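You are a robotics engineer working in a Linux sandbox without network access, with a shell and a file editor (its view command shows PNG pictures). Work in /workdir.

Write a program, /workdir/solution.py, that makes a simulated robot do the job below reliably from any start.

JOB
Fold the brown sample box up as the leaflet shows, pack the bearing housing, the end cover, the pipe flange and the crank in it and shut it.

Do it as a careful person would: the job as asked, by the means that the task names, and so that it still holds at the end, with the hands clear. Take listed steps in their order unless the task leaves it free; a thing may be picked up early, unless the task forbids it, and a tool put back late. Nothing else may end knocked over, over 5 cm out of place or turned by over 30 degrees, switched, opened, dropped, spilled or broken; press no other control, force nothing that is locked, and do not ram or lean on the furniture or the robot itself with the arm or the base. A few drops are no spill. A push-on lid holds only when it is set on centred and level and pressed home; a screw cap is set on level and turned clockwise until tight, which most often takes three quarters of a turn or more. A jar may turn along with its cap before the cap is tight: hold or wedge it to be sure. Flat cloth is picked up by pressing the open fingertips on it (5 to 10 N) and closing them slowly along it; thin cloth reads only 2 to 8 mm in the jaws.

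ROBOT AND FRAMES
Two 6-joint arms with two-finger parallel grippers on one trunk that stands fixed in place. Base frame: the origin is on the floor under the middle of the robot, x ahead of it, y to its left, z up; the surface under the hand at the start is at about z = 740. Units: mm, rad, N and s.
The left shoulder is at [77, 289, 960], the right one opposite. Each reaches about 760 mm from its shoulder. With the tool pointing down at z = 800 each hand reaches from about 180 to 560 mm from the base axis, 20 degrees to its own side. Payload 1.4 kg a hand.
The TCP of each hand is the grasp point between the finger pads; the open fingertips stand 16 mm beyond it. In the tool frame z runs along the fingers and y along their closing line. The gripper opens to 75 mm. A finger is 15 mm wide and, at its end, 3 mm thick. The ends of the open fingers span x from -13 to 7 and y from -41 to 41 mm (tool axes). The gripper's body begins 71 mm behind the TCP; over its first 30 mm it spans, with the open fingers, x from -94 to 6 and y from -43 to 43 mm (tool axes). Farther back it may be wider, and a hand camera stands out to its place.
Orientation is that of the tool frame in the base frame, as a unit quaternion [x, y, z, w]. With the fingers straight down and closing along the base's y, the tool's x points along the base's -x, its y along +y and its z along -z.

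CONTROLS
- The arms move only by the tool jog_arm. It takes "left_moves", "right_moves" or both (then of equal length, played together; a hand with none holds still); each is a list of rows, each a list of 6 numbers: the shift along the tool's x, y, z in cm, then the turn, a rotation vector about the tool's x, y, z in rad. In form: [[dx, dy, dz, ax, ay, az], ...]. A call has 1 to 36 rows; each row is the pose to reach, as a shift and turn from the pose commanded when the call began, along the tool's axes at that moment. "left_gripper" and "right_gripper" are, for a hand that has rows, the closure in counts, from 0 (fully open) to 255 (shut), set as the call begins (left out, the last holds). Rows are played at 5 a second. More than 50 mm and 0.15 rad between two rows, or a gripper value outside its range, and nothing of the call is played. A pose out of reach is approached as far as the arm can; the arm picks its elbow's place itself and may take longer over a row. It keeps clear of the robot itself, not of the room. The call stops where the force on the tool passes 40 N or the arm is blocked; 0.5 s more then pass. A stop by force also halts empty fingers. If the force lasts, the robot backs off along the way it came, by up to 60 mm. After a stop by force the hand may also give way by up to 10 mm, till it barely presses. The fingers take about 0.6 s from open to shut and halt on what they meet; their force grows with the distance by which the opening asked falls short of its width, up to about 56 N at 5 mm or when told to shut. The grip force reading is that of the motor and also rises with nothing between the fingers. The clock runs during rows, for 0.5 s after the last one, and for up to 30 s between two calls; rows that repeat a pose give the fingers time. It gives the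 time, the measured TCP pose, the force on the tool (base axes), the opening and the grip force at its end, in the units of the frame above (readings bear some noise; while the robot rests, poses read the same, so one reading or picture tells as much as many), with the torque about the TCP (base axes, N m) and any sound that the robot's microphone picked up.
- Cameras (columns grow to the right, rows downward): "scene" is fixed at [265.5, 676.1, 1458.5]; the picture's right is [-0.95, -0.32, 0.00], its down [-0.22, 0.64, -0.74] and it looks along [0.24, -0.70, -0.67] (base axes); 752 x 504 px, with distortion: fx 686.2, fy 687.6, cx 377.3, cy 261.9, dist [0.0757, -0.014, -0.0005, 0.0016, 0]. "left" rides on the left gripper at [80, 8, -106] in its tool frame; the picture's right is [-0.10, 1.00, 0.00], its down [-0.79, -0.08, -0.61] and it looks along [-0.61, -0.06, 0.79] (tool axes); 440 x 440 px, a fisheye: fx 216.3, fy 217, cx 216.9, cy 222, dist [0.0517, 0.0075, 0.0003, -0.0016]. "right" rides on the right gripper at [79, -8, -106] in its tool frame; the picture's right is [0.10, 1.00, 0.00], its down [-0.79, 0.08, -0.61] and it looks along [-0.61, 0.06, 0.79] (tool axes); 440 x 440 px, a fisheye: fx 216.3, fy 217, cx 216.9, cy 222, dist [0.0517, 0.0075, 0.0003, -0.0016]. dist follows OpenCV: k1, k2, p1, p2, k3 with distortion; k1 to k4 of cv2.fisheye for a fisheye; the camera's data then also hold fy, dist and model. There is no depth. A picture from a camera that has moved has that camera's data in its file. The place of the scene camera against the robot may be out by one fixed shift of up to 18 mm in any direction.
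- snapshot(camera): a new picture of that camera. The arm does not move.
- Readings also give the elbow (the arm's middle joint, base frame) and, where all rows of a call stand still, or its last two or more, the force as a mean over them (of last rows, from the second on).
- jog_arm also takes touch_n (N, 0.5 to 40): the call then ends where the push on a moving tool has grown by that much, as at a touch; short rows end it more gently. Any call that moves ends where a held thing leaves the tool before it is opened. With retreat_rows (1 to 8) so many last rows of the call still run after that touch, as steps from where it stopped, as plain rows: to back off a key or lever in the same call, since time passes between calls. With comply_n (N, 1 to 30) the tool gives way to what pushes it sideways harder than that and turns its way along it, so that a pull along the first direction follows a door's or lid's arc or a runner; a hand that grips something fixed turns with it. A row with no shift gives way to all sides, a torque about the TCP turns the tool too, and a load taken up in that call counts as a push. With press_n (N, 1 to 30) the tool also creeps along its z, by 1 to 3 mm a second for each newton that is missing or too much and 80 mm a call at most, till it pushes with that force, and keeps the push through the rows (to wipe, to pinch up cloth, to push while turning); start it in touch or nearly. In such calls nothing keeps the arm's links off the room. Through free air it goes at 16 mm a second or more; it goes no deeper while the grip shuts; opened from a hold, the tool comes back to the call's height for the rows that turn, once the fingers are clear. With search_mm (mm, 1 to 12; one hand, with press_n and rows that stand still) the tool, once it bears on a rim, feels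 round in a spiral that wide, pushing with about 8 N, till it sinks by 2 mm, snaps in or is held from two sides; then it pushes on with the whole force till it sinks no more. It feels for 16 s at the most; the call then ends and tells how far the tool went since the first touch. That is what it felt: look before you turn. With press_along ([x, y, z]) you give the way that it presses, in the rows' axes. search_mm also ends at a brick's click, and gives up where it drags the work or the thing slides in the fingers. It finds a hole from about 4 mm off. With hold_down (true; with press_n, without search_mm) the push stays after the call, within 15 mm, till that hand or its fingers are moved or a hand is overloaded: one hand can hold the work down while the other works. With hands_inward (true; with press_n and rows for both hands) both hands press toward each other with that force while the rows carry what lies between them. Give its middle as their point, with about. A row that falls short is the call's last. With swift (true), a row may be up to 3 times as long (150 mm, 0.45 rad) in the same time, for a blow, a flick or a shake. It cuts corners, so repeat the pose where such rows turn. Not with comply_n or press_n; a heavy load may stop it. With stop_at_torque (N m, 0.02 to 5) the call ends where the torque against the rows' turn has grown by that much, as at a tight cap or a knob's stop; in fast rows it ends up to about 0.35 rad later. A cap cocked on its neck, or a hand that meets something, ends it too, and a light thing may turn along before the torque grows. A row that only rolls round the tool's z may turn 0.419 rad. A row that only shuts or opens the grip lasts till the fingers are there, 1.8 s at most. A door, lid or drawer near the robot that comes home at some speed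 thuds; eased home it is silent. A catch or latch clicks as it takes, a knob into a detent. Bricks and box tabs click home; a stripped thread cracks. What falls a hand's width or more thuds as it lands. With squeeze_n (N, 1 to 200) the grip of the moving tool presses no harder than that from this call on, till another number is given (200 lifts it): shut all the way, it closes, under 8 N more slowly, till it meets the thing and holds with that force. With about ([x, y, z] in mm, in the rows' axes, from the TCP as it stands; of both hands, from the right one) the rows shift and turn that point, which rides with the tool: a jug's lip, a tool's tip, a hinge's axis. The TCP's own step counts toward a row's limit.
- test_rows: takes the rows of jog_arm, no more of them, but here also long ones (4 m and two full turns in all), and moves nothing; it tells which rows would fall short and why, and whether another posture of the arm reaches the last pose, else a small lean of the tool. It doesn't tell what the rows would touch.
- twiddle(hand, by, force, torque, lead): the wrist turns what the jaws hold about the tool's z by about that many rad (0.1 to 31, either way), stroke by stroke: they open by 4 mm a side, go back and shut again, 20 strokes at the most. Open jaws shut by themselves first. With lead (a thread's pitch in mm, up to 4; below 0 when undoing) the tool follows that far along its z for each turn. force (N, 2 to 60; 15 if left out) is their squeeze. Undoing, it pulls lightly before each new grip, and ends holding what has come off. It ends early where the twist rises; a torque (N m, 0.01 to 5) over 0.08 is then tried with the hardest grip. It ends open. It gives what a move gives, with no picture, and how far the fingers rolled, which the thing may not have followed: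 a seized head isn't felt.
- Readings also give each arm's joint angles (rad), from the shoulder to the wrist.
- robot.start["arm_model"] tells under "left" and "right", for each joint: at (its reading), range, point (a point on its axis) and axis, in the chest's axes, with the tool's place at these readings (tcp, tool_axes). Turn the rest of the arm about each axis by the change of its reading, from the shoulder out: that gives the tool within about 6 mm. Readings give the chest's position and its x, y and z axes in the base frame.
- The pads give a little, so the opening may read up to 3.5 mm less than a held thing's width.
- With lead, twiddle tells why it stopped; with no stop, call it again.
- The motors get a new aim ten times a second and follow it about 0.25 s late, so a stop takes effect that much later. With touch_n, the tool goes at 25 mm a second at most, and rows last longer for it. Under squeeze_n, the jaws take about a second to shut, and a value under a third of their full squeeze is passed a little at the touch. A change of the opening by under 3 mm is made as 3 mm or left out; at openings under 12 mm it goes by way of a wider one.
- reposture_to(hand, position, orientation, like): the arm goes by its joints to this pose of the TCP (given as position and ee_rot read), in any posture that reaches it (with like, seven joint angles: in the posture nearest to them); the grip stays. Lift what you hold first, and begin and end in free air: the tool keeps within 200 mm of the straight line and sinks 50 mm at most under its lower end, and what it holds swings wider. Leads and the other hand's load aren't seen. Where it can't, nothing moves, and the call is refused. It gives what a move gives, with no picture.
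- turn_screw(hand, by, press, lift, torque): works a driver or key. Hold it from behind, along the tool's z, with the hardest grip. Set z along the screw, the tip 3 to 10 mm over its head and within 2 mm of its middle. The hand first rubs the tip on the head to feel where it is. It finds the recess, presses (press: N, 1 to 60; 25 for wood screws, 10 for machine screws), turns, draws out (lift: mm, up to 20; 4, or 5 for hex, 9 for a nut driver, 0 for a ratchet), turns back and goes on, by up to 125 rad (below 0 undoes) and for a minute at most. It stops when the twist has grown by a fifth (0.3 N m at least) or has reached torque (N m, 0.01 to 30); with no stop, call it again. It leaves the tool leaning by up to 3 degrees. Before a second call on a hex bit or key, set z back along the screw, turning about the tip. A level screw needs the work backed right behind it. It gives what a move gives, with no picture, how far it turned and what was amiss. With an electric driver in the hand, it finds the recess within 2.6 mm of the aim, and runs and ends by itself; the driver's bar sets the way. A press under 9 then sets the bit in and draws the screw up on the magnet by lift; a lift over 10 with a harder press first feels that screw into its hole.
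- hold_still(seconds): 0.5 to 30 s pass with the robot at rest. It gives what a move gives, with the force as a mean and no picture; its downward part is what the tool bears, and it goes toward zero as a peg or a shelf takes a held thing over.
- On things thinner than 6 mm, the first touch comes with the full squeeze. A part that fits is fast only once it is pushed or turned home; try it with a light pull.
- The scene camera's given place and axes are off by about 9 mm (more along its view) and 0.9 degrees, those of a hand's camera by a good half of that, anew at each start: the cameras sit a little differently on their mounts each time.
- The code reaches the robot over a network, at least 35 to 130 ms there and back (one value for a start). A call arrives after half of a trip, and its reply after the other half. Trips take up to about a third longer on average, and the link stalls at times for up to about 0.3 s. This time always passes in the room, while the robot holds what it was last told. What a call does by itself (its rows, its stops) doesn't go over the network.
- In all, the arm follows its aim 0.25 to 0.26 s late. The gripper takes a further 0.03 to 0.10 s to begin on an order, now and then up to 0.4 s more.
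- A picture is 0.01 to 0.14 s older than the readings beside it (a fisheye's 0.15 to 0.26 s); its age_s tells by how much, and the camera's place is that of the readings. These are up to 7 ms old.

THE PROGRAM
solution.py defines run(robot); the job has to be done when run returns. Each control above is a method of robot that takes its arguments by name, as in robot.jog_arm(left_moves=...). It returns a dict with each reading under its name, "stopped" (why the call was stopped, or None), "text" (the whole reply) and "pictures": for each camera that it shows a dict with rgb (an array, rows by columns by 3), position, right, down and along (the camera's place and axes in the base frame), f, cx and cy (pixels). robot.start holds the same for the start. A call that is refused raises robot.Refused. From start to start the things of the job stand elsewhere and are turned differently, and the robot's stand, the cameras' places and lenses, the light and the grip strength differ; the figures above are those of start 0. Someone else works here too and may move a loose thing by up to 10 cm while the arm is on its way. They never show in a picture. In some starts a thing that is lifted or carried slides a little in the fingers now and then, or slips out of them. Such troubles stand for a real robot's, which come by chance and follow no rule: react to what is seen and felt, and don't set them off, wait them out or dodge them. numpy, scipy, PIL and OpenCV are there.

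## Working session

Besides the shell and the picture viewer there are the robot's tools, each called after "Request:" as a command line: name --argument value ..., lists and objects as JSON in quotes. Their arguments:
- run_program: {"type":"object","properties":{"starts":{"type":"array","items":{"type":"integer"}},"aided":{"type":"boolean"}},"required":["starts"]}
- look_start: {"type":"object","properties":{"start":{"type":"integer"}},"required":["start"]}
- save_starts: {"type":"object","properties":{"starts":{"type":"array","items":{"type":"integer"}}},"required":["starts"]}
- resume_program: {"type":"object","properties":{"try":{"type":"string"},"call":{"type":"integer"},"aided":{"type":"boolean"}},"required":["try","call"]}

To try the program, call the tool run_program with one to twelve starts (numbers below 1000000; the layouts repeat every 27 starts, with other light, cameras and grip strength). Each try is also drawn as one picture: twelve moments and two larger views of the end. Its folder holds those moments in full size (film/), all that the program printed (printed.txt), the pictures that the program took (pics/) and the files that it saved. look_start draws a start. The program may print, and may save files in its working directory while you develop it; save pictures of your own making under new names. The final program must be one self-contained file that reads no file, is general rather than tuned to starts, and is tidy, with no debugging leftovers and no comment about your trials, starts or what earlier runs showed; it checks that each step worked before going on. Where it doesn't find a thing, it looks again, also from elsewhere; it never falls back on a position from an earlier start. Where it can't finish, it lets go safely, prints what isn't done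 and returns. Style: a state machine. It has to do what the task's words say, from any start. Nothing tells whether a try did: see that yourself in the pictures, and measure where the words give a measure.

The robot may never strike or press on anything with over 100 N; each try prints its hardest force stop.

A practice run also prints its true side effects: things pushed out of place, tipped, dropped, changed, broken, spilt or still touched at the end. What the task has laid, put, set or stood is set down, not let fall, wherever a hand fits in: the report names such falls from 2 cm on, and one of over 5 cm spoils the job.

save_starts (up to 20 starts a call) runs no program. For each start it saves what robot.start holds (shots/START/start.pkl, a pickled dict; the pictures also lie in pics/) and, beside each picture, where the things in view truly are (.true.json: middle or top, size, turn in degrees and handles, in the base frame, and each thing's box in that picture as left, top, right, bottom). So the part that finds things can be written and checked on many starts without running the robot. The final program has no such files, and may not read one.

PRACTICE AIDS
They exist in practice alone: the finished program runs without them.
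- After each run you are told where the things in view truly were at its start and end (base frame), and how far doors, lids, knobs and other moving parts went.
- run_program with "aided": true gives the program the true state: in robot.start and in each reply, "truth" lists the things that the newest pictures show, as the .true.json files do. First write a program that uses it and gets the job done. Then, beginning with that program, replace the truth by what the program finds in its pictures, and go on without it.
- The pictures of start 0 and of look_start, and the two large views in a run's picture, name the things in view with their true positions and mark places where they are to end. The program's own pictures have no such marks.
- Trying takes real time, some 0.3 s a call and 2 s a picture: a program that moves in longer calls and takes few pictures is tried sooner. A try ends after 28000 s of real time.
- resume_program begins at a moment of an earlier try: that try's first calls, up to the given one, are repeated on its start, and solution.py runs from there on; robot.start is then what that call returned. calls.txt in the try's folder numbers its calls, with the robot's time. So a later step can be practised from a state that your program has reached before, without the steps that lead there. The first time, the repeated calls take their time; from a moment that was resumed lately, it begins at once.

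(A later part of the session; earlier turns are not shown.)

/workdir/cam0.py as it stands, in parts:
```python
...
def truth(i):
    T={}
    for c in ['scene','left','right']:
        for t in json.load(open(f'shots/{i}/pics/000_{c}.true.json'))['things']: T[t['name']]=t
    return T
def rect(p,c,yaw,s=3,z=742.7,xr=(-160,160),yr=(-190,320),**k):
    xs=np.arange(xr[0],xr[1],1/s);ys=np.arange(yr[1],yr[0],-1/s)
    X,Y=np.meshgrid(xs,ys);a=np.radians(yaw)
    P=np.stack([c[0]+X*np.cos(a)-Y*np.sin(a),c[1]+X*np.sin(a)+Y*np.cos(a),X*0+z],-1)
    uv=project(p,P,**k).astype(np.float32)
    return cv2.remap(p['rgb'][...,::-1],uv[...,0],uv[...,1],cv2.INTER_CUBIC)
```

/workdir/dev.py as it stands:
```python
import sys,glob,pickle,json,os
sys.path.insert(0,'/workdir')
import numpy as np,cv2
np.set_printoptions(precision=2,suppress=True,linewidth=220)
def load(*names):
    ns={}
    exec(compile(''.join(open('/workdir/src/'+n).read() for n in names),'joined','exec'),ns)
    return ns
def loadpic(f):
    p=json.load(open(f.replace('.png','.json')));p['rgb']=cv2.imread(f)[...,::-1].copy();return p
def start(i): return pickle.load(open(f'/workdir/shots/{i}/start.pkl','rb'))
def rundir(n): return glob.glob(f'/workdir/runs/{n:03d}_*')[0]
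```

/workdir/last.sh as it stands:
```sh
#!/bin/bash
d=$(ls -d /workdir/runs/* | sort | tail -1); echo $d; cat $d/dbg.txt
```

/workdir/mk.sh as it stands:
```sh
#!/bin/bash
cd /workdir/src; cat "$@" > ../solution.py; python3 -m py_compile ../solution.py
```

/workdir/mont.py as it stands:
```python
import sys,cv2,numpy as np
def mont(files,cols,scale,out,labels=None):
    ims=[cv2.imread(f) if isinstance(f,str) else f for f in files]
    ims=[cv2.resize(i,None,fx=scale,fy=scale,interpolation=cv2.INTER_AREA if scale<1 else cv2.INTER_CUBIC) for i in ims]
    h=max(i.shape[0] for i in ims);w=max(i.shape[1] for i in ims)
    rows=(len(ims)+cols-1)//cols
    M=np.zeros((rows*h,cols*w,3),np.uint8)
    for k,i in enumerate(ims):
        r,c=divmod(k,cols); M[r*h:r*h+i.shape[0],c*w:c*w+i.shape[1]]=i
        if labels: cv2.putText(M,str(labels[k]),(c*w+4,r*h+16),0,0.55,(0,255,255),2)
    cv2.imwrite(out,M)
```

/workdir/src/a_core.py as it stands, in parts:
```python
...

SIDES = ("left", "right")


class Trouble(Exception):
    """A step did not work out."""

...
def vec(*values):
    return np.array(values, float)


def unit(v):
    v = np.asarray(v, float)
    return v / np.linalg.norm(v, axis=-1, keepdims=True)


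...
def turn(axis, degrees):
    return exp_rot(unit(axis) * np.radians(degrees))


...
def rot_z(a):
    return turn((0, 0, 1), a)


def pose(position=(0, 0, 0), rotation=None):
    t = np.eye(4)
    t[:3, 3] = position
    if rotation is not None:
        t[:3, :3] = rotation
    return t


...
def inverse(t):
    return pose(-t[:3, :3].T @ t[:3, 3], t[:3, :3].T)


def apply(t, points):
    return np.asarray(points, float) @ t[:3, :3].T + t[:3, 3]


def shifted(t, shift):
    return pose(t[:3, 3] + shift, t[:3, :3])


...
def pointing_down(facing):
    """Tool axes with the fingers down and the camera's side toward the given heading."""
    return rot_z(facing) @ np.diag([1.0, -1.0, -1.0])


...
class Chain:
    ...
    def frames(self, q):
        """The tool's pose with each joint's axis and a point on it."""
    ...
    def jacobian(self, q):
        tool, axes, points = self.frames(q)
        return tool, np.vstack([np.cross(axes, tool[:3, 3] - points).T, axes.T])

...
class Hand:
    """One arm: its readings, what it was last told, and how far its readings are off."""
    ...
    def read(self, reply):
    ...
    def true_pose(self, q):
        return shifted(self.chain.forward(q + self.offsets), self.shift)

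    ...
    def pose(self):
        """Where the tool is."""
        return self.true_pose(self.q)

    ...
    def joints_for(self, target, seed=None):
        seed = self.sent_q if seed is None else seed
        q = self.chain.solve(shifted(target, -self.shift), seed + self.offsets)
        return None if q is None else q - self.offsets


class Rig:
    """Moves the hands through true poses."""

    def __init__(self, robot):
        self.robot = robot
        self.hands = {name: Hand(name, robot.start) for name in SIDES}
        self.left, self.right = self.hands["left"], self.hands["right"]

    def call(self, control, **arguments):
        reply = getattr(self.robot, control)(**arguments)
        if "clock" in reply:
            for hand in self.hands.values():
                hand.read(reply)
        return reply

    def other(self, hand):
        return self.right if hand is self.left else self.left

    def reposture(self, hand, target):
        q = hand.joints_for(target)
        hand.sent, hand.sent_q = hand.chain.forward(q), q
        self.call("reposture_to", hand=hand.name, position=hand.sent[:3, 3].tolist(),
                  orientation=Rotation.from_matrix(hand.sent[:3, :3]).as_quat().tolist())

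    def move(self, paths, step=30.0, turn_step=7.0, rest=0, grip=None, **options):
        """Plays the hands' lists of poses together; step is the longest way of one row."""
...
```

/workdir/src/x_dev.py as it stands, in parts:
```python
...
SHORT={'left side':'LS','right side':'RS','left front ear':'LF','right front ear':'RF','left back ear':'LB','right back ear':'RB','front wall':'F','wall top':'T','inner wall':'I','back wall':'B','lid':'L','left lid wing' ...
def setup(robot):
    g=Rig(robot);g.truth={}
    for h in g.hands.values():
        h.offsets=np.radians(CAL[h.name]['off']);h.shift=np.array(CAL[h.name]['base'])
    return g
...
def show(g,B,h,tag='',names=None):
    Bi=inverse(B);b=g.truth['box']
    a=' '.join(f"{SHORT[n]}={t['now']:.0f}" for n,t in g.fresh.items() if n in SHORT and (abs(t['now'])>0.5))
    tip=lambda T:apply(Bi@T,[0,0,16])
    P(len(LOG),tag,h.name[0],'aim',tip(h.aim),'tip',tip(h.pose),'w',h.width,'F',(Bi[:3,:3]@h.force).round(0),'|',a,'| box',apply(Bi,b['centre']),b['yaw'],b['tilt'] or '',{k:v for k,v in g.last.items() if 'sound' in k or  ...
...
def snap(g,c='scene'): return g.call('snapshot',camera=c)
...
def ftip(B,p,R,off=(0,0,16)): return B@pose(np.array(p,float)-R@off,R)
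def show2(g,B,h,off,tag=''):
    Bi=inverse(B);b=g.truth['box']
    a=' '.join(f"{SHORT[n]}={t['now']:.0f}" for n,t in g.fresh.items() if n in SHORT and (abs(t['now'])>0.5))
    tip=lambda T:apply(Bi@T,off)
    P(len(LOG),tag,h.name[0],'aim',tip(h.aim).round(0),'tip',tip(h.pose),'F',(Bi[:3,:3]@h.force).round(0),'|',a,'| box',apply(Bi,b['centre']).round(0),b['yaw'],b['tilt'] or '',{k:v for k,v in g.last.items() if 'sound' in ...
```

```bash
cd /workdir; cat > stiff.py <<'E'
from dev import *
globals().update(load('a_core.py'))
s=start(3)
for name in SIDES:
    h=Hand(name,s);A=[];Y=[];A2=[]
    for n in (5,6,7,8):
        for e in pickle.load(open(rundir(n)+'/log.pkl','rb')):
            if e['name']!='jog_arm': continue
            q=e['q'][name];_,J=h.chain.jacobian(q);J[:3]/=1000
            w=np.r_[e['r'][name+'_contact_force'],e['r'][name+'_moment']]
            A.append(np.linalg.inv(J.T)@np.diag(q-e['sent'][name]));Y.append(w)
    A=np.array(A);Y=np.array(Y)
    for tag,sl in(('force',slice(0,3)),('moment',slice(3,6))):
        a=A[:,sl].reshape(-1,6);y=Y[:,sl].ravel()
        k=np.linalg.lstsq(a,y,rcond=None)[0]
        print(name,tag,k,'res',(y-a@k).reshape(-1,3).std(0),'sig',Y[:,sl].std(0))
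    for i in range(3,len(Y),14): print(Y[i],A[i]@[80,80,80,10,10,10])
E
python3 stiff.py
```

```text
left force [ 76.57  60.09  45.31   7.66 -12.47  -2.53] res [2.37 1.66 1.32] sig [2.89 3.33 3.21]
left moment [-2.89  2.02  5.25  2.05  1.97  3.86] res [0.1  0.06 0.04] sig [0.13 0.07 0.05]
[-6.7   4.6   2.4   0.02 -0.07 -0.09] [-1.61  1.42  2.52 -0.15 -0.41  0.02]
[ 2.2  -0.7  -1.7   0.03 -0.03  0.02] [-0.43  0.13 -0.88 -0.05 -0.08  0.02]
[-4.9  -2.1   1.2   0.13  0.    0.09] [-0.36 -0.1  -0.02  0.09 -0.04  0.04]
[-5.6  10.1   8.8   0.09  0.04  0.02] [-7.42 10.51 11.46 -0.01 -1.42  0.69]
[ 0.6  -0.1  -2.3   0.19 -0.04 -0.1 ] [ 2.77 -1.24 -1.92  0.52  0.69 -0.29]
[-2.7   4.8  -2.   -0.1  -0.07  0.04] [ 0.46  0.31 -2.87 -0.06 -0.06 -0.03]
[ 4.4  -6.2  -2.3   0.12 -0.01 -0.01] [ 1.91 -1.46 -0.34  0.39  0.45 -0.15]
[-3.1  -1.2  -1.2  -0.09  0.02  0.03] [-2.6  -3.52 -1.94  0.6   0.14  0.08]
[ 3.3  -2.1   0.    0.04  0.01  0.  ] [ 3.07 -1.87 -1.02  0.47  0.82 -0.14]
right force [ 49.76  41.61 -28.26  36.1   11.81 -17.1 ] res [1.73 1.07 0.66] sig [1.96 1.22 4.32]
right moment [ 4.13  4.76 -5.1   2.79 -0.41  8.13] res [0.04 0.05 0.03] sig [0.04 0.06 0.03]
[-3.3  -1.8  10.1   0.02 -0.1  -0.04] [-5.26 -2.95 11.36  0.53 -1.19 -0.1 ]
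[-2.4  -1.6  11.2   0.04 -0.07 -0.05] [-4.14 -2.32 11.49  0.39 -0.91 -0.08]
[-3.8  -1.5  16.1   0.04 -0.16 -0.01] [-3.26 -1.43 15.82  0.09 -0.62 -0.09]
[-2.3  -1.3  16.6   0.   -0.1  -0.05] [-1.62 -1.58 16.02  0.01 -0.26 -0.1 ]
[-4.5  -3.1  22.    0.05 -0.15 -0.03] [ 1.3   0.9  21.39 -0.58  0.58  0.  ]
[-3.3  -1.9  22.    0.06 -0.23 -0.03] [ 3.16  1.41 21.53 -0.69  1.04  0.04]
[-2.   -1.7  17.6   0.07 -0.11 -0.06] [-2.57 -1.58 18.06  0.11 -0.43 -0.06]
[-3.1  -1.5  16.7   0.03 -0.02 -0.06] [-1.96 -1.46 17.71  0.09 -0.28 -0.06]
[-1.7  -2.9  18.1   0.08 -0.06 -0.02] [-1.41 -1.18 17.75  0.03 -0.14 -0.05]
```

```bash
cd /workdir
python3 - <<'E'
s=open('/workdir/src/a_core.py').read()
s=s.replace('''        return None if q is None else q - self.offsets

''','''        return None if q is None else q - self.offsets

    def lever(self, q, point):
        """Joint torques (N m) for each newton that a point of the tool exerts."""
        tool, axes, points = self.chain.frames(q + self.offsets)
        return np.cross(axes, apply(tool, point) - points) / 1000

    def pressing(self, target, force, point=TIP):
        """The aim that makes the soft joints exert a force while the tool is at the target."""
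        q = self.joints_for(target)
        if q is None:
            raise Trouble(f"the {self.name} hand can't reach {target[:3, 3].round()}")
        return self.true_pose(q + self.lever(q, point) @ force / STIFFNESS)

    def push(self, point=TIP):
        """The force that a point of the tool exerts, told by how far the joints give."""
        torque = STIFFNESS * (self.sent_q - self.q)
        return np.linalg.lstsq(self.lever(self.q, point) / FRICTION[:, None], torque / FRICTION, rcond=None)[0]

''')
s=s.replace('''SIDES = ("left", "right")
''','''SIDES = ("left", "right")
STIFFNESS = np.array([80.0, 80, 80, 10, 10, 10])    # N m/rad, from the shoulder to the wrist
FRICTION = np.array([0.5, 0.8, 0.8, 0.1, 0.1, 0.1])  # N m
TIP = np.array([0.0, 0, 16])                        # the end of the shut fingers, in the tool's frame
''')
open('/workdir/src/a_core.py','w').write(s)
s=open('/workdir/src/x_dev.py').read()
s=s.replace("""'aim',tip(h.aim).round(0),'tip',tip(h.pose),'F',(Bi[:3,:3]@h.force).round(0),""","""'tip',tip(h.pose),'z',np.degrees((Bi@h.pose)[:2,2]).round(0),'F',(Bi[:3,:3]@h.push(off)),""").replace("""{t['now']:.0f}" for n,t in g.fresh.items() if n in SHORT and (abs(t['now'])>0.5))
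    tip=lambda T:apply(Bi@T,off)""","""{t['now']:.1f}" for n,t in g.fresh.items() if n in SHORT and (abs(t['now'])>0.3))
    tip=lambda T:apply(Bi@T,off)""")
open('/workdir/src/x_dev.py','w').write(s)
E
cat > src/e1.py <<'E'
def experiment(robot):
    g=setup(robot);L,R=g.left,g.right
    B=pose([411.3,-25.2,740],rot_z(-82.5));RB=B[:3,:3]
    D=pointing_down(-90)
    g.reposture(L,tip(B,[-200,0,150],D));g.reposture(R,tip(B,[70,0,120],D))
    snap(g)
    g.move({R:tip(B,[70,0,20],D),L:tip(B,[-150,0,50],D)},grip={L:255,R:255})
    H=tip(B,[70,0,2.8],D)
    g.move({R:[H,R.pressing(H,vec(0,0,-25))]},step=10);show2(g,B,R,TIP,'hold')
    def attempt(name,edge,inward,facing,lean,F,key,ups,clo=0,xoff=0):
        edge=np.array(edge+(0,),float);n=unit(np.array(inward+(0,),float))
        Rl=turn(np.cross(n,[0,0,1]),lean)@pointing_down(facing)
        off=(xoff,-37.5*np.sign((Rl.T@n)[1])*(clo==0),16)
        T=lambda x,z,f=0,u=0:L.pressing(ftip(B,edge+n*x+[0,0,z],Rl,off),RB@(n*f+[0,0,u]),off)
        g.move({L:shifted(L.aim,(0,0,30))},grip={L:clo})
        g.move({L:T(-12,40)})
        g.move({L:[T(-10,5),T(-8,0,0,-2.5)]},step=8);show2(g,B,L,off,name)
        g.move({L:[T(-3,0,1,-1),T(0,0,3,-1),T(0,0,F,-1.5)]},step=6);show2(g,B,L,off,'push')
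        for u in ups:
            g.move({L:T(0,0,F,u)},step=3);show2(g,B,L,off,'lift')
            if apply(inverse(B)@L.pose,off)@n-edge@n>15: break
        g.move({L:T(-20,25)},step=15);show2(g,B,L,off,'away')
        return g.truth[key]['now']>5
    for lean,F in ((4,7),(4,11),(10,11),(4,15)):
        if attempt(f'side {lean} {F}',(-135.3,0),(1,0),-90,lean,F,'left side',(1,3,4.5,6,7.5,9,11)): break
E
./mk.sh a_core.py x_dev.py e1.py
```

```text
(no output)
```

Request:
run_program --starts '[3]' --aided true

```text
start 3: the program ran to its end; ended at 64 s after 45 calls; force stops 0; side effects: sb is still touched; sb left side is still touched; picture: runs/009_start3/film.png
truly, at the start (base frame, mm): brown sample box middle [411.0, -25.0, 741.0], turned -83.0 degrees; bearing housing middle [277.0, 190.0, 751.0], turned -87.0 degrees; brown sample box inside top [413.0, -25.0, 743.0], turned -83.0 degrees; end cover middle [433.0, 278.0, 751.0], turned 3.0 degrees; pipe flange middle [459.0, -294.0, 752.0], turned -11.0 degrees; crank middle [296.0, -242.0, 751.0], turned 163.0 degrees; brown sample box right front ear middle [330.0, -153.0, 741.0], turned to 0.0 degrees (shut 90.0, open 0.0); brown sample box wall top middle [293.0, -40.0, 741.0], turned to 0.0 degrees (shut 90.0, open 0.0); brown sample box inner wall middle [271.0, -43.0, 741.0], turned to 0.0 degrees (shut 90.0, open 0.0); brown sample box front wall middle [316.0, -38.0, 741.0], turned to -0.0 degrees (shut 90.0, open 0.0); brown sample box right side middle [426.0, -140.0, 741.0], turned to 0.0 degrees (shut 90.0, open 0.0); brown sample box left front ear middle [299.0, 77.0, 741.0], turned to 0.0 degrees (shut 90.0, open 0.0); brown sample box left side middle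 [396.0, 90.0, 741.0], turned to 0.0 degrees (shut 90.0, open 0.0); brown sample box right back ear middle [521.0, -127.0, 741.0], turned to 0.0 degrees (shut 90.0, open 0.0); brown sample box back wall middle [507.0, -12.0, 741.0], turned to -0.0 degrees (shut 90.0, open 0.0); brown sample box left back ear middle [491.0, 102.0, 741.0], turned to 0.0 degrees (shut 90.0, open 0.0)
truly, at the end (base frame, mm): brown sample box middle [413.0, -28.0, 741.0], turned -83.0 degrees; bearing housing middle [277.0, 190.0, 751.0], turned -87.0 degrees; brown sample box inside top [415.0, -28.0, 743.0], turned -83.0 degrees; end cover middle [433.0, 278.0, 751.0], turned 3.0 degrees; pipe flange middle [459.0, -294.0, 752.0], turned -11.0 degrees; crank middle [296.0, -242.0, 751.0], turned 163.0 degrees; brown sample box left side middle [400.0, 87.0, 742.0], turned to -0.0 degrees (shut 90.0, open 0.0); brown sample box right side middle [426.0, -144.0, 742.0], turned to 0.7 degrees (shut 90.0, open 0.0); brown sample box left front ear middle [303.0, 76.0, 742.0], turned to -0.0 degrees (shut 90.0, open 0.0); brown sample box left back ear middle [495.0, 98.0, 742.0], turned to 0.1 degrees (shut 90.0, open 0.0); brown sample box right front ear middle [330.0, -155.0, 742.0], turned to 0.0 degrees (shut 90.0, open 0.0); brown sample box right back ear middle [521.0, -133.0, 742.0], turned to 0.1 degrees (shut 90.0, open 0.0); brown sample box front wall middle [318.0, -39.0, 742.0], turned to 0.1 degrees (shut 90.0, open 0.0); brown sample box back wall middle [509.0, -17.0, 742.0], turned to 0.2 degrees (shut 90.0, open 0.0); brown sample box wall top middle [295.0, -42.0, 742.0], turned to -0.0 degrees (shut 90.0, open 0.0); brown sample box inner wall middle [273.0, -45.0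, 742.0], turned to -0.0 degrees (shut 90.0, open 0.0)
truly, parts that move: brown sample box right front ear turns from 90 (shut) to 0 (open) degrees: 0 at the start, 0 to 0 on the way, 0 at the end; brown sample box wall top turns from 90 (shut) to 0 (open) degrees: 0 at the start, 0 to 0 on the way, -0 at the end; brown sample box inner wall turns from 90 (shut) to 0 (open) degrees: 0 at the start, 0 to 0 on the way, -0 at the end; brown sample box front wall turns from 90 (shut) to 0 (open) degrees: -0 at the start, -0 to 0.1 on the way, 0.1 at the end; brown sample box right side turns from 90 (shut) to 0 (open) degrees: 0 at the start, 0 to 0.8 on the way, 0.7 at the end; brown sample box left front ear turns from 90 (shut) to 0 (open) degrees: 0 at the start, 0 to 0 on the way, -0 at the end; brown sample box left side turns from 90 (shut) to 0 (open) degrees: 0 at the start, 0 to 14.1 on the way, -0 at the end; brown sample box right back ear turns from 90 (shut) to 0 (open) degrees: 0 at the start, 0 to 0.1 on the way, 0.1 at the end
```

```bash
cd /workdir; ./last.sh
```

```text
/workdir/runs/009_start3
5 hold r tip [70.2 -3.3 -0.3] z [ 0. -0.] F [  0.2  -0.1 -23.8] |  | box [-0. -0.  1.] -83.0  
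8 side 4 7 l tip [-145.1    1.6   -0.4] z [4. 0.] F [ 0.2 -0.3 -2.2] |  | box [-0. -0.  1.] -83.0  
9 push l tip [-131.3    1.8    1.1] z [5. 0.] F [ 6.3 -0.  -1.8] |  | box [-0. -0.  1.] -83.0  
10 lift l tip [-131.5    1.6    2.3] z [5. 0.] F [ 6.4  0.1 -0. ] | LS=1.7 | box [-0. -0.  1.] -83.0  
11 lift l tip [-131.8    1.1    2.4] z [ 5. -0.] F [6.4 0.2 1.9] | LS=2.1 | box [-0. -0.  1.] -83.0  
12 lift l tip [-131.     1.6    5.1] z [ 5. -0.] F [6.4 0.3 2. ] | LS=4.4 | box [-0. -0.  1.] -83.0  
13 lift l tip [-131.6    1.4    4.7] z [ 5. -0.] F [6.4 0.2 3.7] | LS=4.9 | box [-0. -0.  1.] -83.0  
14 lift l tip [-131.4    1.6    6.6] z [5. 0.] F [6.4 0.2 4.4] | LS=7.4 | box [-0. -0.  1.] -83.0  
15 lift l tip [-130.4    1.7    9. ] z [5. 0.] F [6.4 0.2 4.7] | LS=10.0 | box [-0. -0.  2.] -83.0  
16 lift l tip [-90.3  14.4  28.9] z [13.  3.] F [ 1.1 -0.2  0.4] |  | box [-0. -0.  1.] -83.0  
17 away l tip [-154.4   -0.6   23.3] z [ 4. -0.] F [-0.2  0.1  0.9] |  | box [-0. -0.  1.] -83.0  
20 side 4 11 l tip [-143.8    0.3   -0.9] z [ 4. -0.] F [-0.  -0.  -2.1] |  | box [-0. -0.  1.] -83.0  
21 push l tip [-129.9    0.4    1.1] z [ 5. -0.] F [10.1  0.2 -1.9] |  | box [-0. -0.  1.] -83.0  
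22 lift l tip [-129.7    0.6    1.5] z [ 5. -0.] F [10.   0.3  0.4] |  | box [-0. -0.  1.] -83.0  
23 lift l tip [-129.3    1.2    3.1] z [ 5. -0.] F [10.1  0.3  1.6] | LS=1.7 | box [ 1. -0.  1.] -83.0  
24 lift l tip [-129.3    1.1    3.8] z [ 5. -0.] F [10.1  0.4  2.7] | LS=2.8 | box [ 1. -0.  1.] -83.0  
25 lift l tip [-128.7    1.7    6.1] z [ 5. -0.] F [10.1  0.3  3.1] | LS=5.4 | box [1. 1. 1.] -83.0  
26 lift l tip [-128.4    2.1    9.3] z [5. 0.] F [10.1  0.3  3.2] | LS=9.8 | box [1. 1. 1.] -83.0  
27 lift l tip [-127.1    2.4   11.1] z [6. 0.] F [10.   0.2  4. ] | LS=12.5 | box [1. 1. 2.] -83.0  
28 lift l tip [-127.4    2.3   13.1] z [6. 0.] F [10.   0.2  5.1] | LS=14.1 RS=0.4 | box [2. 0. 2.] -83.0  
29 away l tip [-154.8   -0.7   23.8] z [ 4. -0.] F [-0.1  0.1  0.5] | RS=0.8 | box [2. 0. 1.] -83.0  
32 side 10 11 l tip [-145.6   -0.2   -0.5] z [10.  0.] F [ 0.3 -0.2 -2.2] | RS=0.8 | box [2. 0. 1.] -83.0  
33 push l tip [-128.1    2.1    1.6] z [11.  0.] F [ 9.9 -0.  -1.7] | RS=0.8 | box [2. 0. 1.] -83.0  
34 lift l tip [-127.8    1.8    2.4] z [12.  0.] F [ 9.9 -0.   0.4] | RS=0.8 | box [2. 0. 1.] -83.0  
35 lift l tip [-127.8    1.9    4.2] z [11.  0.] F [10.   0.1  1.4] | LS=2.0 RS=0.8 | box [2. 0. 1.] -83.0  
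36 lift l tip [-127.6    2.1    5.3] z [11.  0.] F [10.2  0.2  2.3] | LS=3.8 RS=0.8 | box [2. 1. 1.] -83.0  
37 lift l tip [-127.2    2.     7. ] z [12.  0.] F [10.1  0.2  3. ] | LS=6.3 RS=0.8 | box [2. 1. 1.] -83.0  
38 lift l tip [-126.6    2.7    9.6] z [12.  0.] F [10.3  0.3  3.1] | LS=9.9 RS=0.8 | box [3. 1. 1.] -83.0  
39 lift l tip [-126.2    3.    10.7] z [12.  0.] F [10.2  0.2  4.2] | LS=11.0 RS=0.8 | box [3. 1. 1.] -83.0  
40 lift l tip [-60.3  17.5  40.4] z [24.  3.] F [0.9 0.6 0.6] | RS=0.8 | box [3. 1. 1.] -83.0  
41 away l tip [-152.7    0.2   24.1] z [10.  0.] F [-0.3  0.   0.7] | RS=0.8 | box [3. 1. 1.] -83.0  
44 side 4 15 l tip [-144.3    0.5   -0.7] z [4. 0.] F [-0.1 -0.3 -1.9] | RS=0.7 | box [3. 1. 1.] -83.0  
Traceback (most recent call last):
  File "solution.py", line 323, in run
    try: experiment(robot)
         ~~~~~~~~~~^^^^^^^
  File "solution.py", line 356, in experiment
    if attempt(f'side {lean} {F}',(-135.3,0),(1,0),-90,lean,F,'left side',(1,3,4.5,6,7.5,9,11)): break
       ~~~~~~~^^^^^^^^^^^^^^^^^^^^^^^^^^^^^^^^^^^^^^^^^^^^^^^^^^^^^^^^^^^^^^^^^^^^^^^^^^^^^^^^^
  File "solution.py", line 349, in attempt
    g.move({L:[T(-3,0,1,-1),T(0,0,3,-1),T(0,0,F,-1.5)]},step=6);show2(g,B,L,off,'push')
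    ~~~~~~^^^^^^^^^^^^^^^^^^^^^^^^^^^^^^^^^^^^^^^^^^^^^^^^^^^^^
  File "solution.py", line 276, in move
    self.play({h: r[first:first + 36] for h, r in rows.items()}, options)
    ~~~~~~~~~^^^^^^^^^^^^^^^^^^^^^^^^^^^^^^^^^^^^^^^^^^^^^^^^^^^^^^^^^^^^
  File "solution.py", line 291, in play
    raise Trouble(reply["stopped"] or reply[short[0]])
<run_path>.Trouble: row 19 (row 19: the arm would meet the other arm; short by 7.0 mm and 0.035 rad)
```

```bash
cd /workdir
python3 -c "
from cam0 import *
from mont import *
ims=[]
for i in range(27):
    s=pickle.load(open(f'shots/{i}/start.pkl','rb'))
    im=rect(s['pictures']['scene'],(0,0),-90,s=0.26,z=740,xr=(-600,600),yr=(50,950))
    im=np.clip(im*1.25,0,255).astype(np.uint8)
    for x in range(100,1000,100): cv2.line(im,(0,int((950-x)*.26)),(312,int((950-x)*.26)),(0,255,0) if x==400 else (0,110,0),1)
    cv2.line(im,(156,0),(156,240),(0,110,0),1)
    ims.append(im)
mont(ims,6,1,'v/a.png',list(range(27)))
"
```

```text
(no output)
```

View /workdir/v/a.png

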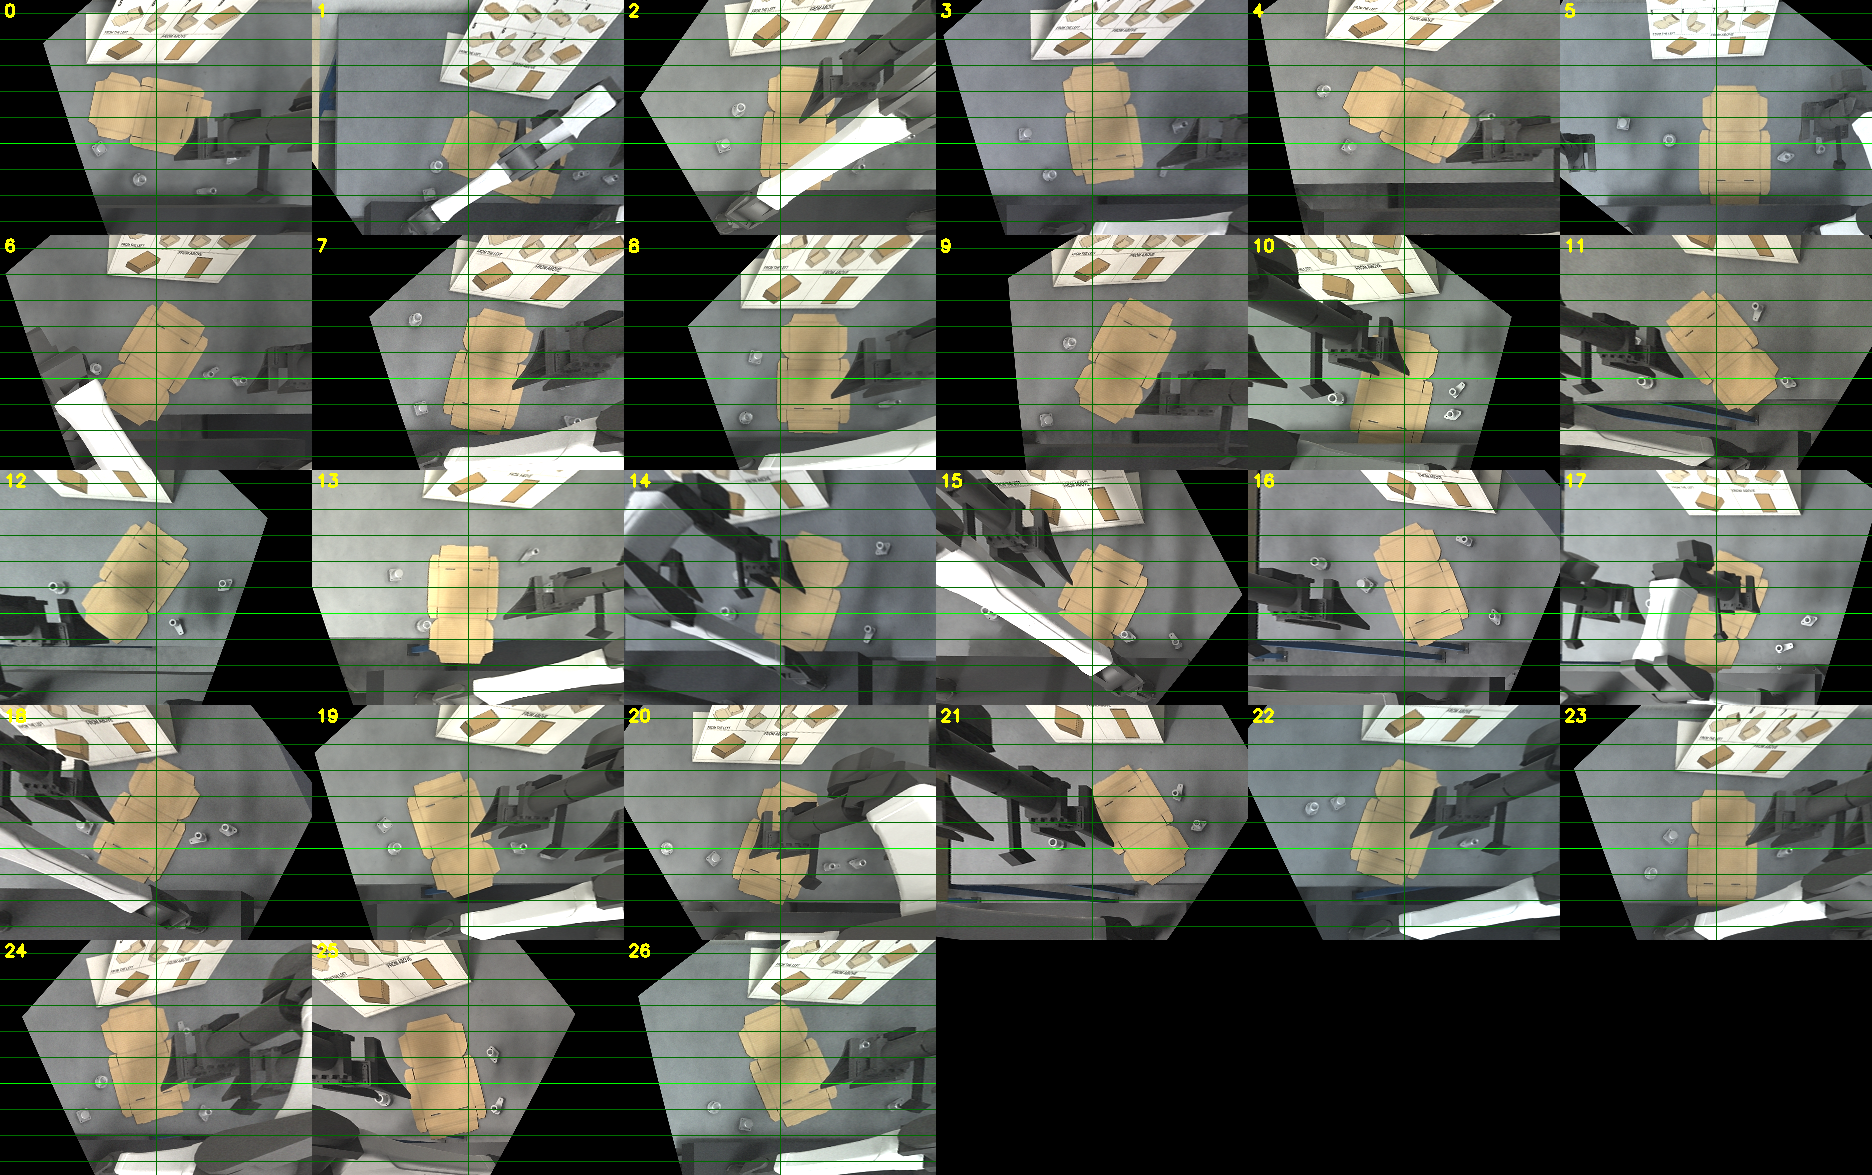

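```bash
cd /workdir; ls; cat mk.sh last.sh; wc -l src/*
```

```text
__pycache__
cam0.py
dev.py
fit0.py
geo0.py
kin0.py
kin1.py
kin2.py
last.sh
mk.sh
mont.py
pics
runs
shots
solution.py
src
start0
stiff.py
v
#!/bin/bash
cd /workdir/src; cat "$@" > ../solution.py; python3 -m py_compile ../solution.py
#!/bin/bash
d=$(ls -d /workdir/runs/* | sort | tail -1); echo $d; cat $d/dbg.txt
  291 src/a_core.py
   25 src/e1.py
   21 src/x_cal.py
   40 src/x_dev.py
   64 src/x_lib.py
  441 total
```

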